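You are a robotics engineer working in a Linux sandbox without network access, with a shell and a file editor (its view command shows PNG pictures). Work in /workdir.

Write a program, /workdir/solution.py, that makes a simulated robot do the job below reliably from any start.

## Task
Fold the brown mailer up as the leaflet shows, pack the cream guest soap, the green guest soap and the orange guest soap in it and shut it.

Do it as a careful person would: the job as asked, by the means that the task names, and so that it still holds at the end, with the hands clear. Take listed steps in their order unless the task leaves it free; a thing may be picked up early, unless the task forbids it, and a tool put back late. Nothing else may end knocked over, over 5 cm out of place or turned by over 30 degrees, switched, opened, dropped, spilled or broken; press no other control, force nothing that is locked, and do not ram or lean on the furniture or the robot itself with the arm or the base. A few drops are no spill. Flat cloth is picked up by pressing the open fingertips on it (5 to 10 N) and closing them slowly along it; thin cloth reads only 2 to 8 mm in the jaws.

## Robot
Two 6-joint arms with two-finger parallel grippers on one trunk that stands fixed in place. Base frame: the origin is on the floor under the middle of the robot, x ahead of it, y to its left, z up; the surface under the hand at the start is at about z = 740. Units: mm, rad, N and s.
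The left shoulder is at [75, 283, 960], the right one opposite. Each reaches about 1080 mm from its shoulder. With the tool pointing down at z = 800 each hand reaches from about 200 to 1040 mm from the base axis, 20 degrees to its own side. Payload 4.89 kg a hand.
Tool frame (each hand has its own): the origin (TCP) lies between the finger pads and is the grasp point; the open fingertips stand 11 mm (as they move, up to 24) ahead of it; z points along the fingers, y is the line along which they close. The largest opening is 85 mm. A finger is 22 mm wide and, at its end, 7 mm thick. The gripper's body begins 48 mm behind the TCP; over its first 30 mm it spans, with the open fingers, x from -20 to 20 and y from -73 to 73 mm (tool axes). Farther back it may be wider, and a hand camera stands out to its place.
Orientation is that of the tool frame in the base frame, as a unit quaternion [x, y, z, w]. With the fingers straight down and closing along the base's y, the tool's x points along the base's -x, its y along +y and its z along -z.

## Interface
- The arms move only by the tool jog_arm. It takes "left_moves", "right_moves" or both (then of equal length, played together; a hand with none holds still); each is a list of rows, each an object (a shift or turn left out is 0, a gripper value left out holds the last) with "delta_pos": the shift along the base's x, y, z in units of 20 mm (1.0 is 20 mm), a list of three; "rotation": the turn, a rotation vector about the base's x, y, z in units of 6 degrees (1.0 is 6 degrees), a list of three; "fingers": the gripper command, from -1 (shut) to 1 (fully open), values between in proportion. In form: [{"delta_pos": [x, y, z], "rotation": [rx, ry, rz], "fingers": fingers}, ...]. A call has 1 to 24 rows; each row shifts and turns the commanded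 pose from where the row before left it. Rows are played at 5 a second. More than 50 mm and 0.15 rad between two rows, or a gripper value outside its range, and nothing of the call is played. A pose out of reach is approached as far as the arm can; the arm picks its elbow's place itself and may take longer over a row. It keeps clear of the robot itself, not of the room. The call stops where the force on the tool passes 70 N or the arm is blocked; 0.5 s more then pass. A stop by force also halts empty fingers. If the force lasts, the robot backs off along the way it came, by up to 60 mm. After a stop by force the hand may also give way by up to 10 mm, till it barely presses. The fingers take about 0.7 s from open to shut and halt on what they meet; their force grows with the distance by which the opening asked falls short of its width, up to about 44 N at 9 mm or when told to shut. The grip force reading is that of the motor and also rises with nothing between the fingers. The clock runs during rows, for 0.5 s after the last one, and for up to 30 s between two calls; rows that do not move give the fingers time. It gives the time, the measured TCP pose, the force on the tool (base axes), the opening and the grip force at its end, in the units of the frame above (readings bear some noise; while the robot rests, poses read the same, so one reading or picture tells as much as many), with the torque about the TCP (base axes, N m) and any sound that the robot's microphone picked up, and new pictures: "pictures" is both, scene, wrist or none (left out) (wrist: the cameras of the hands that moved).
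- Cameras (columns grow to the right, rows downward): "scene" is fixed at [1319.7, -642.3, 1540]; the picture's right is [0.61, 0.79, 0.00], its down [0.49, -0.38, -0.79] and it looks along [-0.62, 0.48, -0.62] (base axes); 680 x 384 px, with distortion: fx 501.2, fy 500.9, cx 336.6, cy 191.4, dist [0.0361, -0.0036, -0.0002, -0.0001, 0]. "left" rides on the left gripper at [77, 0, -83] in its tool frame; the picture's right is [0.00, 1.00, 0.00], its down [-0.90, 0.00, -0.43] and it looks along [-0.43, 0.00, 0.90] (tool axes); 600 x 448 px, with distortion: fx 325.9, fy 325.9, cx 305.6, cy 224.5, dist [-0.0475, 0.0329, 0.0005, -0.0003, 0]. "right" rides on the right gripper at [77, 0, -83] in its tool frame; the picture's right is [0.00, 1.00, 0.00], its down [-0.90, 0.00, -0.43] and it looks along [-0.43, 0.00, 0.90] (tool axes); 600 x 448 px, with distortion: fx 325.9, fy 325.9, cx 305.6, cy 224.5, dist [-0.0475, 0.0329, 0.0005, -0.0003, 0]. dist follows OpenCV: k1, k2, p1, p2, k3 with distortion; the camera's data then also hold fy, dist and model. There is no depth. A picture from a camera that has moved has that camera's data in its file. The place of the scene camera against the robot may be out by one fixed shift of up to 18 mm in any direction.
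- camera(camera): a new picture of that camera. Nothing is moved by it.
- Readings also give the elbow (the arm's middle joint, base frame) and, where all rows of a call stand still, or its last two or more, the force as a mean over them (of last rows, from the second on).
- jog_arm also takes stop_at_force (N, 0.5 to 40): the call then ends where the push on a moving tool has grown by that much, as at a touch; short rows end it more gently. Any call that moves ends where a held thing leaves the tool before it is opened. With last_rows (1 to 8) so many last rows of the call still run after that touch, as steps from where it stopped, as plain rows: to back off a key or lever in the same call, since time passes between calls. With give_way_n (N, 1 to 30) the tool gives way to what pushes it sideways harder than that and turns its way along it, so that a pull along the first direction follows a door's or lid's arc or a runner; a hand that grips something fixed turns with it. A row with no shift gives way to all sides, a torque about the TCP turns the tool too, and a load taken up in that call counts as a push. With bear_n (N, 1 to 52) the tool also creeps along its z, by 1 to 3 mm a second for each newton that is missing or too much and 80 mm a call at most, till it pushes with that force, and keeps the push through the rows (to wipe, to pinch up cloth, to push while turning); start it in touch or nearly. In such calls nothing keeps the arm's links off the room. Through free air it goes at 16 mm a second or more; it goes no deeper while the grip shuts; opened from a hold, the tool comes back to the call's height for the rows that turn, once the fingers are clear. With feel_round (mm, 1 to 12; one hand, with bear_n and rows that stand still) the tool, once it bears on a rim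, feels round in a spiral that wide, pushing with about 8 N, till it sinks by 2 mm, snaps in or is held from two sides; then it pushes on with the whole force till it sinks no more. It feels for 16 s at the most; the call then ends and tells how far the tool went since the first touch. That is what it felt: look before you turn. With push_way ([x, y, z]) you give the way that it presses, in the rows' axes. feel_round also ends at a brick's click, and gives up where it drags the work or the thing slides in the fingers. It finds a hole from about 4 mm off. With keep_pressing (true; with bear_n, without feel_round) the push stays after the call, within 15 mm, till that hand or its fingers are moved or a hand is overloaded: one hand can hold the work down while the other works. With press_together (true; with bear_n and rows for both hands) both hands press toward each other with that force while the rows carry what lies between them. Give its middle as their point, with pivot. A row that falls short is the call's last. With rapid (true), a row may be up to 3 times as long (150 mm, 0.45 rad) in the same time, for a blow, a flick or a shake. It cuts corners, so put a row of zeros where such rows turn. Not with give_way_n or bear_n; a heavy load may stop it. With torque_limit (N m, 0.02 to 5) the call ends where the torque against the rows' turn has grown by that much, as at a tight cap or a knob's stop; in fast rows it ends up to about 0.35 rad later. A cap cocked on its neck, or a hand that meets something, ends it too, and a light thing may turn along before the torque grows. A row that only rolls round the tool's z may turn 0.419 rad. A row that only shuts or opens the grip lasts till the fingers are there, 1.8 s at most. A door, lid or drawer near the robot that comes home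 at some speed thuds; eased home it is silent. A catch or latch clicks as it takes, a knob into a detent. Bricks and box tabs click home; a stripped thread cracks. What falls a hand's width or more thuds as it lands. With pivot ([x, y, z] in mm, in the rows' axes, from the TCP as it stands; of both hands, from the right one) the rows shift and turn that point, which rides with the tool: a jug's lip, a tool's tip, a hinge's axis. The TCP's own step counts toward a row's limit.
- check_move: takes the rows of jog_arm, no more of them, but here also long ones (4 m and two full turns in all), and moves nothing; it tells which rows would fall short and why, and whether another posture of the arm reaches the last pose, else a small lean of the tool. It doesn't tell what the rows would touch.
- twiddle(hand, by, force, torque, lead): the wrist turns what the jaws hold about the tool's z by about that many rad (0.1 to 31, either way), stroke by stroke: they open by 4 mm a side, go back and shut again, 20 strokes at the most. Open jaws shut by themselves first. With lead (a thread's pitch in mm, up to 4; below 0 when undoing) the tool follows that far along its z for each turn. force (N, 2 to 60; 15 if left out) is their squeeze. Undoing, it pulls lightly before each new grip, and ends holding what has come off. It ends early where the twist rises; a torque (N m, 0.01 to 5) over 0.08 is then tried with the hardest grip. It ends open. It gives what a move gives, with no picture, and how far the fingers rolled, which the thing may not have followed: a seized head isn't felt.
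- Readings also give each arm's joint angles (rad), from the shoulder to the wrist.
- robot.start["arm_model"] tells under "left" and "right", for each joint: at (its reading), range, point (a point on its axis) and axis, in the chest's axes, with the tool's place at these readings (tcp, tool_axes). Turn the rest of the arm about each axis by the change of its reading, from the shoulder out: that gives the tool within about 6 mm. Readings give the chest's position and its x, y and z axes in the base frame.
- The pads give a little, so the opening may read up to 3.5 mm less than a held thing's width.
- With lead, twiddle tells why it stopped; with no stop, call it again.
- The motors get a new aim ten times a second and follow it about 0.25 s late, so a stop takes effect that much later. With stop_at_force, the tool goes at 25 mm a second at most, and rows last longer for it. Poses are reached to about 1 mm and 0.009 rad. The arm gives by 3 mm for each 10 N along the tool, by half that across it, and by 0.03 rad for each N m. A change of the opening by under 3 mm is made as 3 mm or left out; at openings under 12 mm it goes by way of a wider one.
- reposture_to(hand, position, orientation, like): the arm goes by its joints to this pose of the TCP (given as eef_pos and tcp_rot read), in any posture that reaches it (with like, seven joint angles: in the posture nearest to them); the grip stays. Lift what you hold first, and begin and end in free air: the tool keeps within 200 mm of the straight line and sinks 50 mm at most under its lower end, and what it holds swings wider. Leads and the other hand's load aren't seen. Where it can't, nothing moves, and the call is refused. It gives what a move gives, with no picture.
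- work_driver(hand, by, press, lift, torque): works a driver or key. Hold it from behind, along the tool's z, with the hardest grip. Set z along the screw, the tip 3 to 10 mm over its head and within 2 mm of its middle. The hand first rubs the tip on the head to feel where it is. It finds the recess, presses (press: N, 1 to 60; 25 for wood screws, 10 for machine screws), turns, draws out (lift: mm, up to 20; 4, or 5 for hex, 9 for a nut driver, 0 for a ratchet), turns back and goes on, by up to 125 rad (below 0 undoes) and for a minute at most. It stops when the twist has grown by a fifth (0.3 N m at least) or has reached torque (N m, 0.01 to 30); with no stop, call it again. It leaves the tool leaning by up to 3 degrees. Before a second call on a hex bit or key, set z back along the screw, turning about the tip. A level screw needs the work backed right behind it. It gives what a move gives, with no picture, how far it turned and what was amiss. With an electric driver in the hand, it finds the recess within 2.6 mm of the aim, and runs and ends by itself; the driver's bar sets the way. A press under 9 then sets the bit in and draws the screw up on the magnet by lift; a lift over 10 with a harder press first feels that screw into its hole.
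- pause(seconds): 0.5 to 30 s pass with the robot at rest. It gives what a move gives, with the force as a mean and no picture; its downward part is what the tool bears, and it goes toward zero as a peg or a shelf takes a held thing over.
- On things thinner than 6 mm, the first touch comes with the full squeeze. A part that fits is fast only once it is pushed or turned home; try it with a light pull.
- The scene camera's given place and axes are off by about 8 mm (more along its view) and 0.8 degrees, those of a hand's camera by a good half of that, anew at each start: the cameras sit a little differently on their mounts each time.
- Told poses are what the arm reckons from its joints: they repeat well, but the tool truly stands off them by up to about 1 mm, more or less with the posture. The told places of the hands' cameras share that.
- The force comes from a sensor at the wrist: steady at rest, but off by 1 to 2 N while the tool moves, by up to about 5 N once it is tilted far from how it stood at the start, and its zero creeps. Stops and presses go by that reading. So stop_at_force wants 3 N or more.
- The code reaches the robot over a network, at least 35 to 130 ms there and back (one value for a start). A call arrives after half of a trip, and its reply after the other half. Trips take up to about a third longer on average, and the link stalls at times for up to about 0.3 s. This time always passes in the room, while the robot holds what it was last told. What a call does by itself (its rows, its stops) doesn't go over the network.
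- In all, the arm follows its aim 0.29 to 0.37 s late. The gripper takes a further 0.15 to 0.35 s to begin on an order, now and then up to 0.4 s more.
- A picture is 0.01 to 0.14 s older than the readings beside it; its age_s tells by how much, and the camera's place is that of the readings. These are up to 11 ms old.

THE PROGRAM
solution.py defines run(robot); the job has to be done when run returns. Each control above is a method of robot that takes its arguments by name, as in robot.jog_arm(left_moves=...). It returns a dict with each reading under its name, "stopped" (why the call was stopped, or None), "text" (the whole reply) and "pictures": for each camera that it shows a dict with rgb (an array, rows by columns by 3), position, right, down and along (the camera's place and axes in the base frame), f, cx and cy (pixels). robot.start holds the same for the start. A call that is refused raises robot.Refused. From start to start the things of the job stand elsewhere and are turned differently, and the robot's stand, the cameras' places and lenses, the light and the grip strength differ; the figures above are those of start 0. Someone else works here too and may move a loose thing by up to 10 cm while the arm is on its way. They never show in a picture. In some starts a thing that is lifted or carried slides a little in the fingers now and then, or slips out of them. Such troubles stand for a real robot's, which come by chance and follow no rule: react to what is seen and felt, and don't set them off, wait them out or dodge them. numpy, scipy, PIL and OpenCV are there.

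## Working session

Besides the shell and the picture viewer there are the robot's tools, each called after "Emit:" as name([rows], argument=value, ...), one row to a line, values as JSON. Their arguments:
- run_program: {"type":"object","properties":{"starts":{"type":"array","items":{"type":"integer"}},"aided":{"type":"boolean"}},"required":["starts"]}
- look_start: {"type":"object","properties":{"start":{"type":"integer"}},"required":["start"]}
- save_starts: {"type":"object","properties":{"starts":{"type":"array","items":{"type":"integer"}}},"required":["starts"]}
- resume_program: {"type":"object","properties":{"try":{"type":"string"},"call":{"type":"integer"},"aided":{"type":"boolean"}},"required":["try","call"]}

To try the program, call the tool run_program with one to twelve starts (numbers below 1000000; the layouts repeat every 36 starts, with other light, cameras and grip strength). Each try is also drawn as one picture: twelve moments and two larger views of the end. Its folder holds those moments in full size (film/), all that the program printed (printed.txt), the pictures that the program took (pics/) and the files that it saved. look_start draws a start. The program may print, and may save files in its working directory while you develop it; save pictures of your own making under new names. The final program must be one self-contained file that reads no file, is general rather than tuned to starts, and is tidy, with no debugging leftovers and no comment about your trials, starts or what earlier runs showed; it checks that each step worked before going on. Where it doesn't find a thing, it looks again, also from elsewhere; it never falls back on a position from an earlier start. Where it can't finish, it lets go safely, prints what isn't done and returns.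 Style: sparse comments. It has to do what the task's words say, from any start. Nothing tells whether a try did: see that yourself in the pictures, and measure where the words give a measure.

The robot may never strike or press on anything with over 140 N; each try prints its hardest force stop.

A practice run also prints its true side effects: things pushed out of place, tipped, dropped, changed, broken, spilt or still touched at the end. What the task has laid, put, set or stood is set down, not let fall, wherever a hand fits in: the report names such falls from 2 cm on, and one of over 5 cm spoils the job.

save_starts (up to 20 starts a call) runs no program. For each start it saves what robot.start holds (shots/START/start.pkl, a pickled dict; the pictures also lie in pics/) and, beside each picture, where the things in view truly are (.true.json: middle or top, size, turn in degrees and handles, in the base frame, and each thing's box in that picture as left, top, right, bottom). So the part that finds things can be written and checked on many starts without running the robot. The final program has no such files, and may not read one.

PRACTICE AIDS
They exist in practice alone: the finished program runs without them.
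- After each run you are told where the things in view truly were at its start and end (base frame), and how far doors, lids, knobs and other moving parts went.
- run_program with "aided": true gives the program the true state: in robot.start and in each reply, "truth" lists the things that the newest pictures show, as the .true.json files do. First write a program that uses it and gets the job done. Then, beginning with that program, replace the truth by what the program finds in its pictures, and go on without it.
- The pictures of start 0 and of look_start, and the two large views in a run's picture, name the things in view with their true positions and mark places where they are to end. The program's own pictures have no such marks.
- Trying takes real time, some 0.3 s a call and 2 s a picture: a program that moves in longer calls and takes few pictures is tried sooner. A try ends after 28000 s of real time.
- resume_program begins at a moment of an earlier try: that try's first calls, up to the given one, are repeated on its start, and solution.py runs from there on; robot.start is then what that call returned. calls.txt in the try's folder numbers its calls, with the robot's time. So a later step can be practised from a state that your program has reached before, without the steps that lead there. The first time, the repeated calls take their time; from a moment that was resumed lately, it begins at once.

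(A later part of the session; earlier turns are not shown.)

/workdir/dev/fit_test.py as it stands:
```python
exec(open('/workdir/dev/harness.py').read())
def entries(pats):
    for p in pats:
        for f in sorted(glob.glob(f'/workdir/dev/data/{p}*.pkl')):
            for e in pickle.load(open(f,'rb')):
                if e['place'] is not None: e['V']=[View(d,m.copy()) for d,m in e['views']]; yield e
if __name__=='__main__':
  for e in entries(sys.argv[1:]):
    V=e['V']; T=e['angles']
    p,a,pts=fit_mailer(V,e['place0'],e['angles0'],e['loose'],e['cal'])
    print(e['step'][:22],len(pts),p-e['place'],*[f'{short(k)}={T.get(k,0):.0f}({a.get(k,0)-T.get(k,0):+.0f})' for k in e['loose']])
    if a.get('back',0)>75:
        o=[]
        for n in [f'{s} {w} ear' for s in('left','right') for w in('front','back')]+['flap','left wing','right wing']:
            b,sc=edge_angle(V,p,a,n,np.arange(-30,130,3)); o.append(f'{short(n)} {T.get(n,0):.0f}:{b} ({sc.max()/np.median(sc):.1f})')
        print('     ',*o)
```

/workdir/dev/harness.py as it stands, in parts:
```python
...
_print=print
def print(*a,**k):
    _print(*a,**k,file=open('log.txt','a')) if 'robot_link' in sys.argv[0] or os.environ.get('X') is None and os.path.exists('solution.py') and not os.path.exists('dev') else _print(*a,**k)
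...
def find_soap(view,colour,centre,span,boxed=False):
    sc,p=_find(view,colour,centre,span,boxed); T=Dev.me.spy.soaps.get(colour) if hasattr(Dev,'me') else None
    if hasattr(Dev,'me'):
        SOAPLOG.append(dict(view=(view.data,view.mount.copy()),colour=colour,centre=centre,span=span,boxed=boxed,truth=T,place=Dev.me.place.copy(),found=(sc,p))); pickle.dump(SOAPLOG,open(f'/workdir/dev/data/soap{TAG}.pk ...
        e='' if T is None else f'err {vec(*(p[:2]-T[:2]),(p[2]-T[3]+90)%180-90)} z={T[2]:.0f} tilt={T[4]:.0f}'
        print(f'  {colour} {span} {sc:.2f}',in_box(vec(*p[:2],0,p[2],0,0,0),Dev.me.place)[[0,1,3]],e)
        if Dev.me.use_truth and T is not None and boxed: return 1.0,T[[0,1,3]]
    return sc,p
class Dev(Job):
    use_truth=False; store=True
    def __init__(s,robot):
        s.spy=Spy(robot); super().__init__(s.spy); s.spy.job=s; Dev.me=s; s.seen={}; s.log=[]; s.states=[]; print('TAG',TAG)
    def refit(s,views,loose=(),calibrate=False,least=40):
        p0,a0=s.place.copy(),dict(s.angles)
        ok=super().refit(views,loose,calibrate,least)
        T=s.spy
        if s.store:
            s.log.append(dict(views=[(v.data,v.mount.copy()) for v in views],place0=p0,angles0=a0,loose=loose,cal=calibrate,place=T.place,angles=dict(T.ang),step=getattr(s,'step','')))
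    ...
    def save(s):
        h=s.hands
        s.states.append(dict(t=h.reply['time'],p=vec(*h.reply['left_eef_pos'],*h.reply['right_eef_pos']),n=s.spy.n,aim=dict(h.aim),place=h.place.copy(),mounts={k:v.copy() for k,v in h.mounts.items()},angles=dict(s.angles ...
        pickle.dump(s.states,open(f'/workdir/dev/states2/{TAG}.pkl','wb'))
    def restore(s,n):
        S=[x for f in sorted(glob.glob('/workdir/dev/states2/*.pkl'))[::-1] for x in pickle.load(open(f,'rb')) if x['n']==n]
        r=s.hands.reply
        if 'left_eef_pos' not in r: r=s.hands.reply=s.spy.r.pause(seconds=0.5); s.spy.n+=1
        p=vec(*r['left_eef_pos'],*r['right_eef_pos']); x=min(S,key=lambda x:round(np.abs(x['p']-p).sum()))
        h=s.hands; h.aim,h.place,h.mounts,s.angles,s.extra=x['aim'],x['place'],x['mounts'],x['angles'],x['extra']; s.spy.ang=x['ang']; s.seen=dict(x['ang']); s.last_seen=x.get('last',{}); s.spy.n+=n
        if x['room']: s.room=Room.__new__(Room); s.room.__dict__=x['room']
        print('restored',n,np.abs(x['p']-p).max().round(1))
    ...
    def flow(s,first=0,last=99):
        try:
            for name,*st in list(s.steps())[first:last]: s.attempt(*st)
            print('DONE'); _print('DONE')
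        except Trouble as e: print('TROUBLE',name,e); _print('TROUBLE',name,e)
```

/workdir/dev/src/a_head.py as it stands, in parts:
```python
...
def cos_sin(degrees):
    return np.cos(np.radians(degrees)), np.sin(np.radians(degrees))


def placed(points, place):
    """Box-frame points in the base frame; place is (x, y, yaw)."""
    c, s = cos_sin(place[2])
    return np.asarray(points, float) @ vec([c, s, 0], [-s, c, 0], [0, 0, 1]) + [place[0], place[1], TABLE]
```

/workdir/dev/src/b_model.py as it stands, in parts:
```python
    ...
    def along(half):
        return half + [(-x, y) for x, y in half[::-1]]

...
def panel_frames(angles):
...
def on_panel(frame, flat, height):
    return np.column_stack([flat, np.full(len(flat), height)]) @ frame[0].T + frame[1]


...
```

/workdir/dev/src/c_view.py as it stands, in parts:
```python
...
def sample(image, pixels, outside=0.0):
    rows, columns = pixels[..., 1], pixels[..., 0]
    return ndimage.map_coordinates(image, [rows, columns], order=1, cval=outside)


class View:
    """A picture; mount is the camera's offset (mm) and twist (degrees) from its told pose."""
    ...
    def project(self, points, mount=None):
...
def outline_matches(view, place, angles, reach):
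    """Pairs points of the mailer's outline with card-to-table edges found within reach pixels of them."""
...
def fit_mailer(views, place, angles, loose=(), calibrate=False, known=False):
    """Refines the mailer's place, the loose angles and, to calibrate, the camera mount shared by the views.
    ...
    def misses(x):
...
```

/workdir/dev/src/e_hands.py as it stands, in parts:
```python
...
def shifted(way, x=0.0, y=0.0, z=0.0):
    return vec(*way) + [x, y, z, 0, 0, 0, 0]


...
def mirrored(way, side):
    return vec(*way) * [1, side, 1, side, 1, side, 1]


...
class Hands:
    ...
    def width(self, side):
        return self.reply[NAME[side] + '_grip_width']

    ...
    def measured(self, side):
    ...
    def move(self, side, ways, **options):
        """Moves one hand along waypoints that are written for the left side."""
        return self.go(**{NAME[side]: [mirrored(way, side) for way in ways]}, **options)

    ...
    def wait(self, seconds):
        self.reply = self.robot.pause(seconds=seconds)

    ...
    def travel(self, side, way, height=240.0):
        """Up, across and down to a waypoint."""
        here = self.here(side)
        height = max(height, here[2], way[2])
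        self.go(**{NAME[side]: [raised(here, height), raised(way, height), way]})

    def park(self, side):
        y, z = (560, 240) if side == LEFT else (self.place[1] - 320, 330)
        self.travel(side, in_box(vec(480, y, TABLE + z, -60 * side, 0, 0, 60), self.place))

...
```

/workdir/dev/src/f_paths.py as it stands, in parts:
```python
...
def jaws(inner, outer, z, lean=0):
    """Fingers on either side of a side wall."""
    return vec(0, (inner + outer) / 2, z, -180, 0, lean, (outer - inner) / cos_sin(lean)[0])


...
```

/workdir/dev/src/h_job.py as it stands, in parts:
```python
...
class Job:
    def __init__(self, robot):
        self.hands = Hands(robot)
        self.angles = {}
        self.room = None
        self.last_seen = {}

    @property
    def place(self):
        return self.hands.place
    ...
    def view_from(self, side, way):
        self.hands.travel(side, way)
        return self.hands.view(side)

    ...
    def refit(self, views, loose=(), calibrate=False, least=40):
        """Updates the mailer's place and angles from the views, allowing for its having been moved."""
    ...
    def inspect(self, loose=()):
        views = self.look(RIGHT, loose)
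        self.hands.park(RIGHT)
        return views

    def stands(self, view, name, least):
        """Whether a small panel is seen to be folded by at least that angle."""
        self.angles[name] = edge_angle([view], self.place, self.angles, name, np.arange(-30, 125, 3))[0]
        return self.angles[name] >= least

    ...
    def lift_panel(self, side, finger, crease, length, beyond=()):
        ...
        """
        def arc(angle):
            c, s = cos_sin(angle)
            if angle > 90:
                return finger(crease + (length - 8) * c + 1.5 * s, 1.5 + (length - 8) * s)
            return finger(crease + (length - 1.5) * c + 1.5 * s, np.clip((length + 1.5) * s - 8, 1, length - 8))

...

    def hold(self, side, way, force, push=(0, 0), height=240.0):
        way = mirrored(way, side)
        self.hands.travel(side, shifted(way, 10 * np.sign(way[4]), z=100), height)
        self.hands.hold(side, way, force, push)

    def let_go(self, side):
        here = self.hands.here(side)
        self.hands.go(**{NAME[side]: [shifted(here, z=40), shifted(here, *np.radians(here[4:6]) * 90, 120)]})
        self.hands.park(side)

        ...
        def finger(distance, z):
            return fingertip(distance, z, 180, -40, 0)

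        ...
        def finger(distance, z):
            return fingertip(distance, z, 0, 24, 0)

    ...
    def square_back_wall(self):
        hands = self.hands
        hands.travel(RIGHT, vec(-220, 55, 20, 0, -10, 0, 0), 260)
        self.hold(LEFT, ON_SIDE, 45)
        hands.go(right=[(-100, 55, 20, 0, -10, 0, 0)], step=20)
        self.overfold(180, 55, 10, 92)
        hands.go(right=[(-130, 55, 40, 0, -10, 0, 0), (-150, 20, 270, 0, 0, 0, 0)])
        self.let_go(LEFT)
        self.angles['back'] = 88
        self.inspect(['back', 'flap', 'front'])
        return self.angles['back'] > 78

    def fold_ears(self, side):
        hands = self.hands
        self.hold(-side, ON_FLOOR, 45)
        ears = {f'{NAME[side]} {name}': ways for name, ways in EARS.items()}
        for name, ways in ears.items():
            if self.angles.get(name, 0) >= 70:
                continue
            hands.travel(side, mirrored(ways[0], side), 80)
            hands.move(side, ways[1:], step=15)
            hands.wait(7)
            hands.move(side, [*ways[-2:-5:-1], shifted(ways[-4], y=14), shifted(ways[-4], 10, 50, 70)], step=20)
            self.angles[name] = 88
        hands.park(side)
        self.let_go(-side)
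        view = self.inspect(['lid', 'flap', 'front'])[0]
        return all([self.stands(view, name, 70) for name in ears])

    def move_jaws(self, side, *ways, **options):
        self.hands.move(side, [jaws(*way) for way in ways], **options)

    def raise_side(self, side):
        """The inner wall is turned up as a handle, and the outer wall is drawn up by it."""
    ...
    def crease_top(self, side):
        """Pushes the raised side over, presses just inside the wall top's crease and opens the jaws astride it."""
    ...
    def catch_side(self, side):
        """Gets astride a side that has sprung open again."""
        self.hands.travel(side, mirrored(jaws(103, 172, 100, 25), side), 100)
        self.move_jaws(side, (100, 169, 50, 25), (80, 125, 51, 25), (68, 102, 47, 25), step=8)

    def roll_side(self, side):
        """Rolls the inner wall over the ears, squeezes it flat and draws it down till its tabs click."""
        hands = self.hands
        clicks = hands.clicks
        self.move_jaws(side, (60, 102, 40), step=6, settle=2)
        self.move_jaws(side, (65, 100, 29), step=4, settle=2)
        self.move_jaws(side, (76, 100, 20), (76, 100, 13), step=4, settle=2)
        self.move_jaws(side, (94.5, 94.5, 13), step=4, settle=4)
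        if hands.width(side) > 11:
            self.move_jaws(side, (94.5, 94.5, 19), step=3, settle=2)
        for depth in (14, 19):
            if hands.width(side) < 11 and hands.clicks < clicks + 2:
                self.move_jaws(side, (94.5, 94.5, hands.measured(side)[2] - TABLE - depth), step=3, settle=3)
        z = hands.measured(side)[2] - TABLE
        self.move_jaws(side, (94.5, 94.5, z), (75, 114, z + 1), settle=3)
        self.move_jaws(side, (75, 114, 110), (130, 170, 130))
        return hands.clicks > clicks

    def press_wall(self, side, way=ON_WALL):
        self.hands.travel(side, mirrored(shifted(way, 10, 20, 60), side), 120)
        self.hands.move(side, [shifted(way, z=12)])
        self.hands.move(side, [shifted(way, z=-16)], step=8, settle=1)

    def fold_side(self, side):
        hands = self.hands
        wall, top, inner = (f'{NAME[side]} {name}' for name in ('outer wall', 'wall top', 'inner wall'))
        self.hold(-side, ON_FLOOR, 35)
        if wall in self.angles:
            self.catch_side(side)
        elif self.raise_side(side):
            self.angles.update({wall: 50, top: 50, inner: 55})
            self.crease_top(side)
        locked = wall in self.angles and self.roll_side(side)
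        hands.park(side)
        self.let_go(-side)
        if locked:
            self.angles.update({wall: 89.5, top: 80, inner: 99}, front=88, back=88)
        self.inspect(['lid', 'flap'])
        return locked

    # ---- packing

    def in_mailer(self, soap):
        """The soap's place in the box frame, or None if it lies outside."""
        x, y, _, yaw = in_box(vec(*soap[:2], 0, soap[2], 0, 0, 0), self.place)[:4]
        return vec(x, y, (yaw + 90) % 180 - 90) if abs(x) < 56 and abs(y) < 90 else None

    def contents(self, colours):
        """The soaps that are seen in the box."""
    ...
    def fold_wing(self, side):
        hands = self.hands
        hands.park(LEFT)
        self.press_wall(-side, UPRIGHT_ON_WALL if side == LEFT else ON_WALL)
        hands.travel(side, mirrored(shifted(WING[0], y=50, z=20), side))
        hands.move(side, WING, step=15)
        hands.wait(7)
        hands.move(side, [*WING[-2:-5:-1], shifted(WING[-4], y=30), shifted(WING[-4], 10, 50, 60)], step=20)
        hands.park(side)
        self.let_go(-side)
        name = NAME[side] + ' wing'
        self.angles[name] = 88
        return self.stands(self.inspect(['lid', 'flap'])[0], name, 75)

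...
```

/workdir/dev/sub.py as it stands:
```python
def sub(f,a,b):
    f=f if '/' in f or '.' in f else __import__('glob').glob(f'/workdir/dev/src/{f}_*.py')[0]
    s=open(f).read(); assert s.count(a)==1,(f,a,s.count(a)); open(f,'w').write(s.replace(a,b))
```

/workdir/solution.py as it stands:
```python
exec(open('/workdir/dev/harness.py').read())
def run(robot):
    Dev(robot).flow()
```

```bash
cd /workdir; cat > dev/fit2.py <<'E'
exec(open('/workdir/dev/fit_test.py').read().split("if __name__")[0])
for tag in sys.argv[1:]:
  print(tag)
  for e in entries([tag]):
    V=e['V']; T=e['angles']
    if T.get('back',0)<75 or len(V)<2: continue
    o=f"{e['step'][:14]:14}"
    o+=str(fit_mailer(V,e['place'],T)[0]-e['place'])
    for v in V: o+=str(fit_mailer([v],e['place'],T)[0]-e['place'])
    A=dict(e['angles0'],lid=0,flap=25)
    p,a,pts=fit_mailer(V,e['place'],A,['back','front']); o+=f" | {p-e['place']} b{a['back']-T['back']:+.0f} f{a['front']-T['front']:+.0f} n{len(pts)}"
    print(o)
E
dev/py dev/fit2.py 1798402641_5693 1798402641_5681 1798402641_5673 1798402641_5689
```

```text
1798402641_5693
square_back_wa[ 0.  -1.8 -0.1][ 0.2 -1.7 -0.1][-2.3 -1.9 -0.1] | [-1.8 -1.9 -0.2] b+2 f+0 n231
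make_room[]   [-1.5 -1.5 -0.6][ 0.2 -1.4 -0.9][-2.6 -1.5 -0.5] | [-3.  -1.1 -0.7] b+2 f-2 n224
fold_ears[-1] [-2.5 -1.4 -0.8][-2.1 -1.2 -0.8][-3.6 -1.4 -0.7] | [-3.8 -1.1 -0.5] b+3 f-2 n245
fold_side[-1] [-0.8 -0.5 -0.8][ 1.3 -0.5 -0.6][-1.7 -0.2 -0.6] | [-3.2 -0.  -1.1] b+2 f-2 n197
fold_side[-1] [-1.3 -0.2 -0.8][ 1.6  0.  -0.7][-2.  -0.2 -0.7] | [-3.7  0.4 -1.1] b+3 f-2 n205
fold_side[-1] [-1.2 -0.2  0. ][ 1.5 -0.2  0.2][-2.3  0.2  0.2] | [-3.8  0.1 -0.3] b+3 f-3 n203
fold_side[-1] [-1.7 -0.7 -0. ][ 0.7 -0.6  0.1][-2.5 -0.9  0.1] | [-4.4 -0.2 -0.3] b+2 f-2 n201
1798402641_5681
square_back_wa[0.6 1.1 0.1][ 0.9  1.3 -0. ][-2.5  0.8  0. ] | [-1.3  1.1  0. ] b+2 f+1 n233
make_room[]   [-1.6  0.6  0.3][0.1 1.  0.5][-3.   0.4  0.4] | [-3.3  0.8  0.4] b+2 f-2 n272
fold_ears[-1] [-2.   0.5  0.3][0.6 0.9 0.3][-2.8  0.6  0.4] | [-2.9  0.7  0.2] b+2 f-1 n243
fold_side[-1] [-1.4  1.1  0.1][1.1 9.4 0.3][-2.6  1.6  0.1] | [-3.   1.   0.2] b+1 f-2 n273
fold_ears[1]  [-0.3  1.5  0.5][1.3 9.6 0.4][-3.   2.8  0.3] | [-3.2  1.2  0.3] b+1 f-2 n259
fold_side[1]  [0.3 0.7 0.4][0.8 0.7 0.3][-1.6  0.2 -0.4] | [-0.9  0.7  0.3] b-0 f+1 n283
1798402641_5673
square_back_wa[ 0.4  0.9 -0.1][ 0.6  0.8 -0.1][-2.2  1.  -0.2] | [-0.9  1.  -0.1] b+1 f+1 n209
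make_room[]   [-2.   1.4 -0.3][ 0.3  1.4 -0.1][-2.6  1.5 -0.2] | [-2.6  1.6 -0.2] b+2 f-1 n284
fold_ears[-1] [-1.6  1.4 -0.3][ 1.3  1.2 -0.3][-2.1  1.9 -0.3] | [-1.9  1.8 -0.3] b+2 f-0 n293
fold_side[-1] [-1.3  1.  -0.3][-0.7  0.9 -0.3][-1.9  1.2 -0.3] | [-1.9  1.4 -0.2] b+2 f-1 n297
fold_side[-1] [-1.6  1.4 -0.5][ 0.9  1.4 -0.2][-2.6  1.8 -0.4] | [-2.7  1.7 -0.4] b+2 f-1 n264
fold_side[-1] [-1.1  2.1 -0.6][ 1.2  2.3 -0.5][-1.9  1.9 -0.3] | [-2.5  2.7 -0.6] b+1 f-1 n208
fold_side[-1] [-1.1  2.3 -0.6][ 0.7  2.2 -0.6][-1.8  2.7 -0.3] | [-1.9  2.5 -0.7] b+1 f+0 n266
make_room[]   [-0.7  1.9 -0.3][ 1.   1.9 -0.3][-1.1  2.1 -0. ] | [-1.1  2.  -0.3] b+0 f+1 n299
fold_ears[1]  [-1.8  1.6 -0.3][ 0.5  1.6 -0.2][-2.3  1.8 -0. ] | [-2.1  1.7 -0.3] b+0 f+0 n277
fold_side[1]  [-1.4  1.9  0. ][ 0.5  1.8 -0.1][-2.4  2.5  0. ] | [-2.6  2.1 -0.2] b+1 f-1 n266
fold_side[1]  [-1.3  2.4  0.1][ 0.3  2.3 -0.1][-2.9  2.8 -0. ] | [-3.1  2.6 -0.2] b+1 f-1 n257
fold_side[1]  [-1.8  1.9  0.2][ 0.5  1.8 -0.1][-2.7  2.3  0.1] | [-3.   2.1 -0.1] b+1 f-1 n260
fold_side[1]  [-1.7  2.1  0.1][ 0.4  2.1 -0.1][-3.1  2.5  0. ] | [-3.3  2.4 -0.2] b+1 f-1 n262
1798402641_5689
square_back_wa[ 2.4  0.5 -0.4][ 3.4  0.5 -0.4][ 0.4  0.7 -0.5] | [ 1.3  0.7 -0.4] b+1 f+0 n228
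make_room[]   [2.5 0.4 0.2][3.4 0.5 0.2][1.1 0.6 0.1] | [1.6 0.7 0.2] b+1 f+0 n219
fold_ears[-1] [3.  0.6 0.2][3.3 0.5 0.2][1.  0.6 0. ] | [1.4 0.7 0.1] b+1 f+0 n239
fold_side[-1] [ 2.6 -0.4  0.3][ 3.2 -0.3  0.3][ 1.  -0.   0.5] | [ 2.3 -0.3  0.2] b-0 f+2 n244
fold_ears[1]  [2.3 0.6 0.4][3.3 0.5 0.3][0.8 1.2 0.6] | [1.7 0.6 0.3] b-0 f+2 n259
fold_side[1]  [ 3.1 -0.3 -0.5][ 3.4 -0.3 -0.5][ 2.  -0.4 -0.4] | [ 2.8 -0.3 -0.4] b-1 f+2 n252
```

```bash
cd /workdir; cat > dev/fit3.py <<'E'
exec(open('/workdir/dev/fit_test.py').read().split("if __name__")[0])
import collections
acc=collections.defaultdict(list)
for tag in sys.argv[1:]:
  for e in entries([tag]):
    V=e['V']; T=e['angles']
    if len(V)!=2: continue
    if T.get('back',0)<75:
        print(e['step'][:14],*[fit_mailer([v],e['place'],T)[0]-e['place'] for v in V]); continue
    fr=panel_frames(T)
    for i,v in enumerate(V):
        for name,flat,edge,nor in outline_matches(v,e['place'],T,5):
            P=flat@fr[name][0].T+fr[name][1]
            px=v.project(placed(P,e['place'])); r=((edge-px)*nor).sum(1)
            d=np.linalg.norm(placed(P,e['place'])-v.position,axis=1)/326
            for rr,dd,n,p in zip(r,d,nor,P):
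                k='up' if n[1]<-.8 else 'down' if n[1]>.8 else 'side' if abs(n[0])>.8 else 'diag'
                acc[(i,name.replace('left ','').replace('right ',''),k)].append(rr*dd)
for k in sorted(acc):
    if len(acc[k])>60 and k[2]!='diag': print(k,len(acc[k]),f'{np.median(acc[k]):.1f}')
E
dev/py dev/fit3.py 1798402641_5693 1798402641_5681 1798402641_5673 1798402641_5689
```

```text
raise_back_wal [ 0.5 -1.  -0.3] [ 0.  -1.3 -0.2]
raise_front_wa [-1.8 -0.8 -0.7] [-1.  -0.8 -0.7]
raise_back_wal [ 0.4  0.5 -0.2] [ 0.3  0.4 -0. ]
raise_front_wa [-0.8  0.8  0.4] [-0.1  0.8  0.4]
raise_back_wal [-0.6  1.2 -0.6] [-0.8  1.2 -0.6]
raise_front_wa [-0.9  1.4 -0.1] [ 0.1  1.6 -0.1]
raise_back_wal [2.5 0.1 0.3] [1.9 0.3 0.3]
raise_front_wa [ 2.6  0.4 -0.3] [ 2.7  0.3 -0.2]
raise_front_wa [2.  0.2 0.1] [2.  0.1 0.1]
(0, 'back ear', 'down') 139 1.8
(0, 'flap', 'up') 858 -1.4
(0, 'front', 'down') 992 -1.6
(0, 'front ear', 'down') 246 -1.2
(0, 'front ear', 'up') 122 -0.1
(0, 'inner wall', 'down') 336 1.9
(0, 'inner wall', 'side') 702 1.5
(0, 'inner wall', 'up') 335 1.6
(0, 'lid', 'up') 572 -1.2
(0, 'outer wall', 'down') 130 -0.6
(0, 'outer wall', 'side') 374 -1.5
(0, 'outer wall', 'up') 69 -1.4
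(0, 'wall top', 'side') 357 -0.7
(0, 'wing', 'down') 399 0.7
(0, 'wing', 'up') 284 -1.9
(1, 'back', 'up') 662 2.8
(1, 'back ear', 'up') 211 -0.0
(1, 'flap', 'down') 69 -1.3
(1, 'flap', 'side') 109 -1.2
(1, 'floor', 'up') 621 4.0
(1, 'front', 'down') 991 -1.7
(1, 'front ear', 'down') 246 -1.8
(1, 'front ear', 'side') 190 -0.8
(1, 'inner wall', 'down') 352 0.7
(1, 'inner wall', 'side') 704 1.5
(1, 'inner wall', 'up') 342 2.7
(1, 'outer wall', 'side') 65 -1.2
(1, 'wall top', 'side') 63 -0.8
(1, 'wing', 'down') 79 -2.3
(1, 'wing', 'up') 250 -0.1
```

```bash
cd /workdir; python3 - <<'E'
import sys; sys.path.insert(0,'dev')
from sub import sub
sub('c',"""        flat, direction = RIMS[name]
""","""        if name in ('floor', 'back'):
            continue
        flat, direction = RIMS[name]
""")
sub('b',"along([(52, 158), (50, 208)])","along([(53.5, 158), (51.5, 209)])")
sub('c',"""x = least_squares(lambda x: np.concatenate([misses(x)[1], (x - start) / spread]), x,
                          loss='cauchy', f_scale=reach / 4, x_scale=spread, ftol=1e-5).x""","""x = least_squares(lambda x: np.concatenate([misses(x)[1], (x - start) / spread]), x, bounds=limits,
                          loss='cauchy', f_scale=reach / 4, x_scale=spread, ftol=1e-5).x""")
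sub('c',"""    x = start
    for reach""","""    x, limits = start, (start - 7 * spread, start + 7 * spread)
    for reach""")
sub('c',"    return candidates[np.argmax(scores)], np.array(scores)","    return candidates[np.argmax(scores)]")
sub('h',"np.arange(-30, 125, 3))[0]","np.arange(-30, 125, 3))")
E
cat > dev/fit2.py <<'E'
exec(open('/workdir/dev/fit_test.py').read().split("if __name__")[0])
for tag in sys.argv[1:]:
  print(tag); R=[]
  for e in entries([tag]):
    V=e['V']; T=e['angles']
    if T.get('back',0)<75 or len(V)<2: continue
    o=f"{e['step'][:14]:14}"
    A=dict(e['angles0'],lid=0,flap=25)
    p,a,pts=fit_mailer(V,e['place'],A,['back','front']); o+=f" | {p-e['place']} b{a['back']-T['back']:+.0f} f{a['front']-T['front']:+.0f} n{len(pts)}"
    fe=lambda p,a: placed(on_panel(panel_frames(a)['flap'],[(-265,0)],1.5),p)[0]
    o+=f" edge{fe(p,a)-fe(e['place'],T)}"
    p,a,pts=fit_mailer(V,e['place'],A,['lid','front']); o+=f" | {p-e['place']} edge{fe(p,a)-fe(e['place'],T)}"
    print(o)
E
dev/py dev/fit2.py 1798402641_5693 1798402641_5681 1798402641_5673 1798402641_5689 | awk 'NR%2==1 || /^17/'
```

```text
1798402641_5693
make_room[]    | [-1.2 -1.1 -0.6] b+1 f+1 n225 edge[ 1.1 -0.5  0. ] | [-1.2 -1.2 -0.6] edge[ 0.6 -0.6  0.2]
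fold_side[-1]  | [-1.2 -1.1 -1. ] b+2 f+0 n202 edge[ 2.1 -0.1  0.1] | [-2.7  0.1 -1.3] edge[2.  1.3 0.4]
fold_side[-1]  | [-1.2 -1.1 -0.1] b+2 f+1 n196 edge[ 2.  -1.   0.1] | [-2.  -1.  -0.2] edge[ 1.8 -0.8  0.4]
1798402641_5681
make_room[]    | [-1.3  0.6  0.4] b+1 f+1 n246 edge[0.6 0.3 0. ] | [-1.   0.5  0.4] edge[-0.4  0.1  0.2]
fold_side[-1]  | [0.2 1.  0.4] b-0 f+2 n254 edge[ 1.9  0.7 -0.2] | [0.2 1.  0.3] edge[ 1.8  0.7 -0.2]
fold_side[1]   | [0.5 0.7 0.3] b-1 f+3 n246 edge[-2.9  0.4  1.9] | [0.8 0.8 0.3] edge[-2.7  0.4  1.8]
1798402641_5673
square_back_wa | [-1.1  0.7 -0.2] b+1 f+1 n254 edge[ 1.   0.8 -0. ] | [-1.1  0.6 -0.2] edge[ 1.1  0.7 -0.1]
fold_ears[-1]  | [-0.8  2.4 -0.4] b+1 f+1 n266 edge[1.7 2.7 0.1] | [-1.   2.2 -0.4] edge[1.2 2.6 0.4]
fold_side[-1]  | [-1.   2.5 -0.4] b+1 f+1 n256 edge[1.6 2.9 0.1] | [-0.9  1.9 -0.5] edge[1.9 2.4 0.4]
fold_side[-1]  | [-0.8  2.2 -0.7] b+0 f+1 n239 edge[ 1.3  2.7 -0.2] | [-0.9  2.2 -0.7] edge[ 1.3  2.8 -0.2]
fold_ears[1]   | [-0.7  1.4 -0.2] b-0 f+2 n233 edge[ 0.9  1.6 -0.2] | [-0.5  1.4 -0.2] edge[ 1.1  1.5 -0.3]
fold_side[1]   | [-0.5  2.2 -0.1] b-0 f+1 n243 edge[ 0.7  2.2 -0.2] | [-0.4  2.2 -0. ] edge[ 0.9  2.2 -0.2]
fold_side[1]   | [-0.7  2.  -0.1] b-0 f+2 n243 edge[ 0.8  2.1 -0.2] | [-0.6  2.  -0. ] edge[ 1.   2.1 -0.3]
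1798402641_5689
square_back_wa | [ 1.6  1.4 -0.4] b+1 f+1 n251 edge[ 3.8  1.6 -0.1] | [ 1.8  1.2 -0.4] edge[ 4.3  1.4 -0.3]
fold_ears[-1]  | [1.6 1.2 0.1] b+1 f+1 n268 edge[3.6 1.2 0.1] | [1.1 1.4 0. ] edge[2.  1.4 0.5]
fold_ears[1]   | [1.8 0.4 0.3] b-0 f+2 n279 edge[ 3.9  0.2 -0.2] | [2.  0.4 0.3] edge[ 4.   0.1 -0.2]
```

```bash
cd /workdir; cat dev/soap_box.py; cat > dev/soap_box.py <<'E'
exec(open('/workdir/dev/harness.py').read())
ims=[]
for tag in sys.argv[1:]:
    for f in sorted(glob.glob(f'/workdir/dev/data/soap{tag}*.pkl')):
        L=[e for e in pickle.load(open(f,'rb')) if e['boxed'] and e['truth'] is not None]
        for e in L[-1:]:
            v=View(*e['view']); c=v.project(placed([(0,0,25)],e['place']))[0].astype(int)
            im=np.asarray(v.data['rgb'])[max(c[1]-90,0):c[1]+90,c[0]-130:c[0]+130]
            ims.append(cv2.resize(im,(520,360),interpolation=cv2.INTER_CUBIC))
cv2.imwrite('/workdir/dev/out.png',np.hstack(ims)[...,::-1])
E
dev/py dev/soap_box.py 1798402641_5689 1798402641_5681
```

```text
exec(open('/workdir/dev/harness.py').read())
from mont import mont
L=pickle.load(open(sys.argv[1],'rb')); ims=[]
for d in L:
    v=View(*d['view']); print(d['colour'],d['span'],d['found'],d['truth'])
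    ims.append(np.asarray(d['view'][0]['rgb'])[...,::-1].copy())
mont(ims[:6],'v/m1.png',3)
```

View /workdir/dev/out.png

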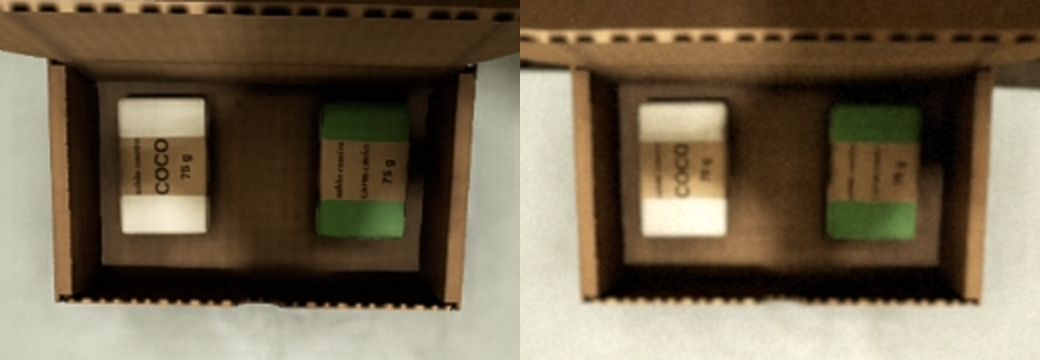

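```bash
cd /workdir; python3 - <<'E'
import sys,re; sys.path.insert(0,'dev')
from sub import sub
s=open('dev/src/h_job.py').read()
a=s.index("        def arc(angle):\n            c, s = cos_sin(angle)\n            if angle > 90"); b=s.index("    def hold(self, side, way, force, push=(0, 0), height")
s=s[:a]+'''        def arc(angle, inside=1.5):
            c, s = cos_sin(angle)
            if angle > 90:
                return finger(crease + (length - 8) * c + 1.5 * s, 1.5 + (length - 8) * s)
            return finger(crease + (length - inside) * c + 1.5 * s, np.clip((length + 1.5) * s - 8, 1, length - 8))

        def go(ways, **options):
            self.hands.go(**{NAME[side]: ways}, **options)

        def push():
            return (self.hands.force(side) - rest) @ (finger(1, 0) - finger(0, 0))[:3]

        def meet_edge(inside, force):
            """Slides slowly along the table into the edge; gives how far inside it to aim for that force."""
            go([finger(edge + 8, 4)], step=15)
            go([finger(edge + 8, -1), finger(edge - inside, -1)], step=2.5, settle=1)
            return np.clip(inside + (force - push()) / 2.8, 0, 14)

        edge, inside = crease + length, 5.5
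        go([finger(edge + 10, 10)], settle=1)
        rest = self.hands.force(side)
        for force in (20, 24, 28):
            inside = meet_edge(inside, force)
            go([finger(*(length - inside - 0.02 * a) * vec(*cos_sin(a)) + [crease, -(a == 0)])
                for a in (0, 0, 5, 10, 15, 20, 25, 30, 34)], step=15, settle=5)
            lifted = push() > 5
            go([finger(edge + 10, 30)], step=15)
            if lifted:
                break
        inside = meet_edge(inside, 18)
        go([arc(angle, inside) for angle in (0, 12, 20, 30, 45, 60, 75, 90, *beyond)], step=12)
        if beyond:
            self.hands.wait(4)
        go([arc(angle) for angle in (90, 70, 45)] + [finger(edge + 2, 30), finger(edge + 6, 80)])

'''+s[b:]
a=s.index("    def roll_side(self, side):"); b=s.index("    # ---- packing")
s=s[:a]+'''    def roll_side(self, side):
        """Rolls the inner wall over the ears, squeezes it flat and draws it down till its tabs click."""
        hands = self.hands
        clicks = hands.clicks
        self.move_jaws(side, (60, 102, 40), step=6, settle=2)
        self.move_jaws(side, (65, 100, 29), step=4, settle=2)
        self.move_jaws(side, (76, 100, 20), (76, 100, 13), step=4, settle=2)
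        self.move_jaws(side, (94.5, 94.5, 13), step=4, settle=4)
        if hands.width(side) > 11:
            self.move_jaws(side, (94.5, 94.5, 19), step=3, settle=2)
        flat = hands.width(side) < 11
        for depth in (14, 19, 22):
            if flat and hands.clicks == clicks:
                self.move_jaws(side, (94.5, 94.5, hands.measured(side)[2] - TABLE - depth), step=2, settle=3)
        z = hands.measured(side)[2] - TABLE
        self.move_jaws(side, (94.5, 94.5, z), (75, 114, z + 1), settle=3)
        self.move_jaws(side, (75, 114, 110), (130, 170, 130))
        return flat

    def press_wall(self, side, way=ON_WALL, depth=16):
        self.hands.travel(side, mirrored(shifted(way, 10, 20, 60), side), 120)
        self.hands.move(side, [shifted(way, z=8)])
        self.hands.move(side, [shifted(way, z=-depth)], step=4, settle=1)

    def see_side(self, side):
        """Tells by how far the card reaches out whether a side lies flat, has sprung open or stands rolled."""
        names = [f'{NAME[side]} {name}' for name in ('outer wall', 'wall top', 'inner wall')]
        view = self.view_from(RIGHT, ABOVE)
        points = np.mgrid[-30:31:10, 100:230:2, 0:1].reshape(3, 7, -1).T * [1, side, 1]
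        card = np.median(sample(view.brown, view.project(placed(points, self.place))), 1) > view.table + 0.08
        reach = 100 + 2 * np.argmin([*card, False])
        state = 'rolled' if reach < 132 else 'open' if reach < 185 else 'flat'
        self.angles.update(zip(names, {'rolled': (89.5, 80, 99), 'open': (50, 50, 55), 'flat': (0, 0, 0)}[state]))
        self.inspect(['back', 'front'])
        return state

    def fold_side(self, side):
        hands = self.hands
        state, clicks = self.sides[side] or self.see_side(side), self.clicks_before.setdefault(side, hands.clicks)
        self.sides[side] = None
        if hands.clicks == clicks:
            self.hold(-side, ON_FLOOR, 35)
            if state == 'rolled':
                hands.travel(side, mirrored(jaws(70, 120, 100), side), 120)
                self.move_jaws(side, (70, 120, 44))
            elif state == 'open':
                self.catch_side(side)
            elif self.raise_side(side):
                self.crease_top(side)
            else:
                state = None
            if state and self.roll_side(side):
                for depth in (16, 21):
                    if hands.clicks == clicks:
                        self.press_wall(side, depth=depth)
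                        hands.move(side, [shifted(ON_WALL, 10, 20, 60)])
            hands.park(side)
            self.let_go(-side)
        self.sides[side] = self.see_side(side)
        return self.sides[side] == 'rolled' and hands.clicks > clicks

'''+s[b:]
open('dev/src/h_job.py','w').write(s)
sub('h',"        self.last_seen = {}\n","        self.last_seen = {}\n        self.sides = {LEFT: 'flat', RIGHT: 'flat'}\n        self.clicks_before = {}\n")
sub('h',"self.inspect(['back', 'flap', 'front'])","self.inspect(['back', 'front'])")
sub('h',"view = self.inspect(['lid', 'flap', 'front'])[0]","view = self.inspect(['back', 'front'])[0]")
sub('h',"self.stands(self.inspect(['lid', 'flap'])[0], name, 75)","self.stands(self.inspect(['lid'])[0], name, 75)")
sub('dev/harness.py',"if Dev.me.use_truth and T is not None and boxed","if Dev.me.soap_truth and T is not None and boxed")
sub('dev/harness.py',"use_truth=False; store=True","use_truth=False; soap_truth=False; store=True")
sub('dev/harness.py',"extra=getattr(s,'extra',{})))","extra=dict(sides=dict(s.sides),clicks_before=dict(s.clicks_before),clicks=h.clicks)))")
sub('dev/harness.py',"        if x['room']:","        h.clicks=x['extra'].get('clicks',0); s.sides=x['extra'].get('sides',s.sides); s.clicks_before=x['extra'].get('clicks_before',{})\n        if x['room']:")
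E
cat > solution.py <<'E'
exec(open('/workdir/dev/harness.py').read())
def run(robot):
    j=Dev(robot); j.soap_truth=True; j.flow()
E
python3 -c "
exec(open('/workdir/dev/harness.py').read())
p=np.mgrid[-30:31:10, 100:230:2, 0:1].reshape(3, 7, -1).T; _print(p.shape,p[0,0],p[1,0],p[0,1])"
```

```text
(65, 7, 3) [-30 100   0] [-30 102   0] [-20 100   0]
```

```bash
cd /workdir; python3 - <<'E'
import sys,re; sys.path.insert(0,'dev')
from sub import sub
sub('h',"        view = self.view_from(RIGHT, ABOVE)\n        points","        views = self.inspect()\n        view = views[0]\n        points")
sub('h',"        self.inspect(['back', 'front'])\n        return state","        self.refit(views, ['back', 'front'])\n        return state")
E
```

```text
(no output)
```

Emit:
run_program(starts=[0,2,5,20], aided=true)

```text
start 0: the program ran to its end; ended at 960 s after 402 calls; force stops 1, the hardest at 70 N; side effects: none; picture: runs/057_start0/film.png
truly, at the start (base frame, mm): brown mailer middle [790.0, -60.0, 741.0], turned 90.0 degrees; cream guest soap middle [724.0, 289.0, 755.0], turned 100.0 degrees; brown mailer inside top [786.0, -60.0, 743.0], turned 90.0 degrees; green guest soap middle [651.0, 279.0, 755.0], turned 95.0 degrees; orange guest soap middle [578.0, 268.0, 755.0], turned 99.0 degrees; guest soap tray middle [651.0, 279.0, 746.0], turned 98.0 degrees; brown mailer left lid wing middle [624.0, -166.0, 741.0], turned to 0.0 degrees (shut 90.0, open 0.0); brown mailer lid middle [626.0, -60.0, 741.0], turned to -0.0 degrees (shut 90.0, open 0.0); brown mailer left back ear middle [708.0, -180.0, 741.0], turned to 0.0 degrees (shut 90.0, open 0.0); brown mailer tuck flap middle [548.0, -60.0, 741.0], turned to -0.0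 degrees (shut 90.0, open 0.0); brown mailer back wall middle [707.0, -60.0, 741.0], turned to -0.0 degrees (shut 90.0, open 0.0); brown mailer left outer wall middle [790.0, -185.0, 741.0], turned to -0.0 degrees (shut 90.0, open 0.0); brown mailer left wall top middle [790.0, -215.0, 741.0], turned to 0.0 degrees (shut 90.0, open 0.0); brown mailer right lid wing middle [624.0, 46.0, 741.0], turned to 0.0 degrees (shut 90.0, open 0.0); brown mailer left inner wall middle [790.0, -244.0, 741.0], turned to 0.0 degrees (shut 90.0, open 0.0); brown mailer right inner wall middle [790.0, 124.0, 741.0], turned to 0.0 degrees (shut 90.0, open 0.0)
truly, at the end (base frame, mm): brown mailer middle [418.0, 33.0, 741.0], turned 89.0 degrees; cream guest soap middle [411.0, -19.0, 754.0], turned 0.0 degrees; brown mailer inside top [414.0, 33.0, 743.0], turned 89.0 degrees; green guest soap middle [414.0, 90.0, 754.0], turned -1.0 degrees; orange guest soap middle [411.0, 37.0, 754.0], turned -2.0 degrees; mailer leaflet middle [504.0, -493.0, 873.0], turned 92.0 degrees; brown mailer left wall top middle [417.0, -63.0, 794.0], turned to 91.4 degrees (shut 90.0, open 0.0); brown mailer left outer wall middle [417.0, -66.0, 768.0], turned to 89.5 degrees (shut 90.0, open 0.0); brown mailer left lid wing middle [417.0, -55.0, 773.0], turned to 88.8 degrees (shut 90.0, open 0.0); brown mailer left inner wall middle [417.0, -59.0, 768.0], turned to 87.9 degrees (shut 90.0, open 0.0); guest soap tray middle [651.0, 279.0, 746.0], turned 98.0 degrees; brown mailer lid middle [417.0, 33.0, 792.0], turned to 91.5 degrees (shut 90.0, open 0.0)
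truly, parts that move: brown mailer left lid wing turns from 90 (shut) to 0 (open) degrees: 0 at the start, -0.5 to 146.7 on the way, 88.8 at the end; brown mailer lid turns from 90 (shut) to 0 (open) degrees: -0 at the start, -2.4 to 91.5 on the way, 91.5 at the end; brown mailer left back ear turns from 90 (shut) to 0 (open) degrees: 0 at the start, -10 to 154.7 on the way, 89.5 at the end; brown mailer tuck flap turns from 90 (shut) to 0 (open) degrees: -0 at the start, -0 to 106.8 on the way, 88 at the end; brown mailer back wall turns from 90 (shut) to 0 (open) degrees: -0 at the start, -0.1 to 146.8 on the way, 90.9 at the end; brown mailer left outer wall turns from 90 (shut) to 0 (open) degrees: -0 at the start, -0.1 to 91.5 on the way, 89.5 at the end; brown mailer left wall top turns from 90 (shut) to 0 (open) degrees: 0 at the start, -2.3 to 93 on the way, 91.4 at the end; brown mailer right lid wing turns from 90 (shut) to 0 (open) degrees: 0 at the start, -13.2 to 147.7 on the way, 88.8 at the end
DONE

start 2: the program ran to its end; ended at 922 s after 379 calls; force stops 0; side effects: none; picture: runs/057_start2/film.png
truly, at the start (base frame, mm): brown mailer middle [890.0, -160.0, 741.0], turned 90.0 degrees; cream guest soap middle [783.0, 165.0, 755.0], turned -26.0 degrees; brown mailer inside top [886.0, -160.0, 743.0], turned 90.0 degrees; green guest soap middle [818.0, 230.0, 755.0], turned -31.0 degrees; orange guest soap middle [852.0, 296.0, 755.0], turned -27.0 degrees; brown mailer left lid wing middle [724.0, -266.0, 741.0], turned to 0.0 degrees (shut 90.0, open 0.0); brown mailer tuck flap middle [648.0, -160.0, 741.0], turned to -0.0 degrees (shut 90.0, open 0.0); brown mailer lid middle [725.0, -160.0, 741.0],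 turned to -0.0 degrees (shut 90.0, open 0.0); brown mailer left back ear middle [808.0, -280.0, 741.0], turned to 0.0 degrees (shut 90.0, open 0.0); guest soap tray middle [818.0, 230.0, 746.0], turned -28.0 degrees; brown mailer back wall middle [807.0, -160.0, 741.0], turned to -0.0 degrees (shut 90.0, open 0.0); mailer leaflet middle [629.0, -599.0, 873.0], turned 88.0 degrees; brown mailer left outer wall middle [890.0, -285.0, 741.0], turned to -0.0 degrees (shut 90.0, open 0.0); brown mailer left wall top middle [890.0, -315.0, 741.0], turned to 0.0 degrees (shut 90.0, open 0.0); brown mailer left inner wall middle [890.0, -344.0, 741.0], turned to 0.0 degrees (shut 90.0, open 0.0); brown mailer right lid wing middle [724.0, -54.0, 741.0], turned to 0.0 degrees (shut 90.0, open 0.0)
truly, at the end (base frame, mm): brown mailer middle [578.0, -7.0, 741.0], turned 90.0 degrees; cream guest soap middle [570.0, -65.0, 754.0], turned 180.0 degrees; brown mailer inside top [574.0, -7.0, 743.0], turned 90.0 degrees; green guest soap middle [573.0, 51.0, 754.0], turned -178.0 degrees; orange guest soap middle [574.0, -8.0, 754.0], turned -179.0 degrees; brown mailer left wall top middle [579.0, -102.0, 794.0], turned to 90.8 degrees (shut 90.0, open 0.0); brown mailer left outer wall middle [579.0, -106.0, 768.0], turned to 89.5 degrees (shut 90.0, open 0.0); brown mailer left lid wing middle [579.0, -95.0, 773.0], turned to 88.8 degrees (shut 90.0, open 0.0); brown mailer left inner wall middle [579.0, -99.0, 768.0], turned to 88.4 degrees (shut 90.0, open 0.0); mailer leaflet middle [631.0, -599.0, 873.0], turned 88.0 degrees; brown mailer lid middle [578.0, -7.0, 792.0], turned to 91.3 degrees (shut 90.0, open 0.0)
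truly, parts that move: brown mailer left lid wing turns from 90 (shut) to 0 (open) degrees: 0 at the start, -1.5 to 151.5 on the way, 88.8 at the end; brown mailer tuck flap turns from 90 (shut) to 0 (open) degrees: -0 at the start, -0 to 107 on the way, 88.2 at the end; brown mailer lid turns from 90 (shut) to 0 (open) degrees: -0 at the start, -1.9 to 91.3 on the way, 91.3 at the end; brown mailer left back ear turns from 90 (shut) to 0 (open) degrees: 0 at the start, -28.7 to 151.7 on the way, 89.5 at the end; brown mailer back wall turns from 90 (shut) to 0 (open) degrees: -0 at the start, -0.1 to 148.4 on the way, 91.1 at the end; brown mailer left outer wall turns from 90 (shut) to 0 (open) degrees: -0 at the start, -0.1 to 90.5 on the way, 89.5 at the end; brown mailer left wall top turns from 90 (shut) to 0 (open) degrees: 0 at the start, -2.2 to 92.3 on the way, 90.8 at the end; brown mailer left inner wall turns from 90 (shut) to 0 (open) degrees: 0 at the start, 0 to 109.1 on the way, 88.4 at the end
DONE

start 5: the program ran to its end; ended at 1017 s after 415 calls; force stops 1, the hardest at 70 N; side effects: none; picture: runs/057_start5/film.png
truly, at the start (base frame, mm): brown mailer middle [740.0, -60.0, 741.0], turned 90.0 degrees; cream guest soap middle [680.0, 243.0, 755.0], turned -1.0 degrees; brown mailer inside top [736.0, -60.0, 743.0], turned 90.0 degrees; green guest soap middle [685.0, 317.0, 755.0], turned -6.0 degrees; orange guest soap middle [689.0, 391.0, 755.0], turned -2.0 degrees; guest soap tray middle [685.0, 317.0, 746.0], turned -3.0 degrees; brown mailer left lid wing middle [574.0, -166.0, 741.0], turned to 0.0 degrees (shut 90.0, open 0.0); brown mailer lid middle [576.0, -60.0, 741.0], turned to -0.0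 degrees (shut 90.0, open 0.0); brown mailer tuck flap middle [498.0, -60.0, 741.0], turned to -0.0 degrees (shut 90.0, open 0.0); brown mailer left back ear middle [658.0, -180.0, 741.0], turned to 0.0 degrees (shut 90.0, open 0.0); brown mailer back wall middle [657.0, -60.0, 741.0], turned to -0.0 degrees (shut 90.0, open 0.0); brown mailer right inner wall middle [740.0, 124.0, 741.0], turned to 0.0 degrees (shut 90.0, open 0.0); brown mailer right wall top middle [740.0, 95.0, 741.0], turned to 0.0 degrees (shut 90.0, open 0.0); brown mailer left outer wall middle [740.0, -185.0, 741.0], turned to -0.0 degrees (shut 90.0, open 0.0); brown mailer right lid wing middle [574.0, 46.0, 741.0], turned to 0.0 degrees (shut 90.0, open 0.0); brown mailer left wall top middle [740.0, -215.0, 741.0], turned to 0.0 degrees (shut 90.0, open 0.0)
truly, at the end (base frame, mm): brown mailer middle [428.0, 43.0, 741.0], turned 89.0 degrees; cream guest soap middle [418.0, -9.0, 754.0], turned 180.0 degrees; brown mailer inside top [424.0, 44.0, 743.0], turned 89.0 degrees; green guest soap middle [425.0, 94.0, 754.0], turned 178.0 degrees; orange guest soap middle [424.0, 43.0, 754.0], turned 179.0 degrees; mailer leaflet middle [465.0, -491.0, 873.0], turned 92.0 degrees; brown mailer left lid wing middle [428.0, -44.0, 813.0], turned to 87.6 degrees (shut 90.0, open 0.0); brown mailer left wall top middle [427.0, -52.0, 794.0], turned to 91.9 degrees (shut 90.0, open 0.0); brown mailer left outer wall middle [427.0, -55.0, 768.0], turned to 89.5 degrees (shut 90.0, open 0.0); brown mailer tuck flap middle [483.0, 43.0, 856.0], turned to 46.0 degrees (shut 90.0, open 0.0); brown mailer left inner wall middle [427.0, -48.0, 768.0], turned to 87.4 degrees (shut 90.0, open 0.0);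 guest soap tray middle [685.0, 328.0, 746.0], turned -3.0 degrees; brown mailer lid middle [417.0, 44.0, 827.0], turned to 52.4 degrees (shut 90.0, open 0.0)
truly, parts that move: brown mailer left lid wing turns from 90 (shut) to 0 (open) degrees: 0 at the start, -1.5 to 147.9 on the way, 87.6 at the end; brown mailer lid turns from 90 (shut) to 0 (open) degrees: -0 at the start, -1.5 to 87 on the way, 52.4 at the end; brown mailer tuck flap turns from 90 (shut) to 0 (open) degrees: -0 at the start, -0 to 109 on the way, 46 at the end; brown mailer left back ear turns from 90 (shut) to 0 (open) degrees: 0 at the start, -27.5 to 160.5 on the way, 89.5 at the end; brown mailer back wall turns from 90 (shut) to 0 (open) degrees: -0 at the start, -0.1 to 147.5 on the way, 91 at the end; brown mailer right inner wall turns from 90 (shut) to 0 (open) degrees: 0 at the start, 0 to 108.3 on the way, 96.3 at the end; brown mailer right wall top turns from 90 (shut) to 0 (open) degrees: 0 at the start, -2.2 to 98.6 on the way, 82.9 at the end; brown mailer left outer wall turns from 90 (shut) to 0 (open) degrees: -0 at the start, -0.1 to 90.5 on the way, 89.5 at the end
DONE

start 20: the program ran to its end; ended at 962 s after 397 calls; force stops 0; side effects: none; picture: runs/057_start20/film.png
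truly, at the start (base frame, mm): brown mailer middle [890.0, -210.0, 741.0], turned 90.0 degrees; cream guest soap middle [715.0, 141.0, 755.0], turned -62.0 degrees; brown mailer inside top [886.0, -210.0, 743.0], turned 90.0 degrees; green guest soap middle [781.0, 173.0, 755.0], turned -67.0 degrees; orange guest soap middle [848.0, 206.0, 755.0], turned -63.0 degrees; brown mailer tuck flap middle [648.0, -210.0, 741.0], turned to -0.0 degrees (shut 90.0, open 0.0); brown mailer lid middle [726.0, -210.0, 741.0], turned to -0.0 degrees (shut 90.0, open 0.0); brown mailer right lid wing middle [724.0, -104.0, 741.0], turned to 0.0 degrees (shut 90.0, open 0.0); brown mailer left lid wing middle [724.0, -316.0, 741.0], turned to 0.0 degrees (shut 90.0, open 0.0); guest soap tray middle [781.0, 173.0, 746.0], turned -64.0 degrees; brown mailer back wall middle [807.0, -210.0, 741.0], turned to -0.0 degrees (shut 90.0, open 0.0); brown mailer right back ear middle [808.0, -90.0, 741.0], turned to 0.0 degrees (shut 90.0, open 0.0); brown mailer left back ear middle [808.0, -330.0, 741.0], turned to 0.0 degrees (shut 90.0, open 0.0)
truly, at the end (base frame, mm): brown mailer middle [518.0, -4.0, 741.0], turned 90.0 degrees; cream guest soap middle [513.0, -55.0, 754.0], turned -179.0 degrees; brown mailer inside top [514.0, -4.0, 743.0], turned 90.0 degrees; green guest soap middle [513.0, 49.0, 754.0], turned -179.0 degrees; orange guest soap middle [516.0, -3.0, 754.0], turned -179.0 degrees; brown mailer left wall top middle [518.0, -99.0, 794.0], turned to 91.6 degrees (shut 90.0, open 0.0); brown mailer left outer wall middle [518.0, -102.0, 768.0], turned to 89.5 degrees (shut 90.0, open 0.0); brown mailer left lid wing middle [518.0, -91.0, 773.0], turned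 to 88.8 degrees (shut 90.0, open 0.0); brown mailer left inner wall middle [518.0, -95.0, 768.0], turned to 87.6 degrees (shut 90.0, open 0.0); brown mailer lid middle [517.0, -4.0, 792.0], turned to 91.4 degrees (shut 90.0, open 0.0); mailer leaflet middle [606.0, -651.0, 873.0], turned 91.0 degrees
truly, parts that move: brown mailer tuck flap turns from 90 (shut) to 0 (open) degrees: -0 at the start, -0 to 106.1 on the way, 88.1 at the end; brown mailer lid turns from 90 (shut) to 0 (open) degrees: -0 at the start, -2.2 to 91.4 on the way, 91.4 at the end; brown mailer right lid wing turns from 90 (shut) to 0 (open) degrees: 0 at the start, -9.5 to 150.6 on the way, 88.8 at the end; brown mailer left lid wing turns from 90 (shut) to 0 (open) degrees: 0 at the start, -1.1 to 147.4 on the way, 88.8 at the end; brown mailer back wall turns from 90 (shut) to 0 (open) degrees: -0 at the start, -0.1 to 147.4 on the way, 91 at the end; brown mailer right back ear turns from 90 (shut) to 0 (open) degrees: 0 at the start, -27.1 to 151.7 on the way, 89.5 at the end; brown mailer left back ear turns from 90 (shut) to 0 (open) degrees: 0 at the start, -27.1 to 155.5 on the way, 89.5 at the end; brown mailer right outer wall turns from 90 (shut) to 0 (open) degrees: -0 at the start, -0.1 to 90.5 on the way, 89.5 at the end
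DONE
```

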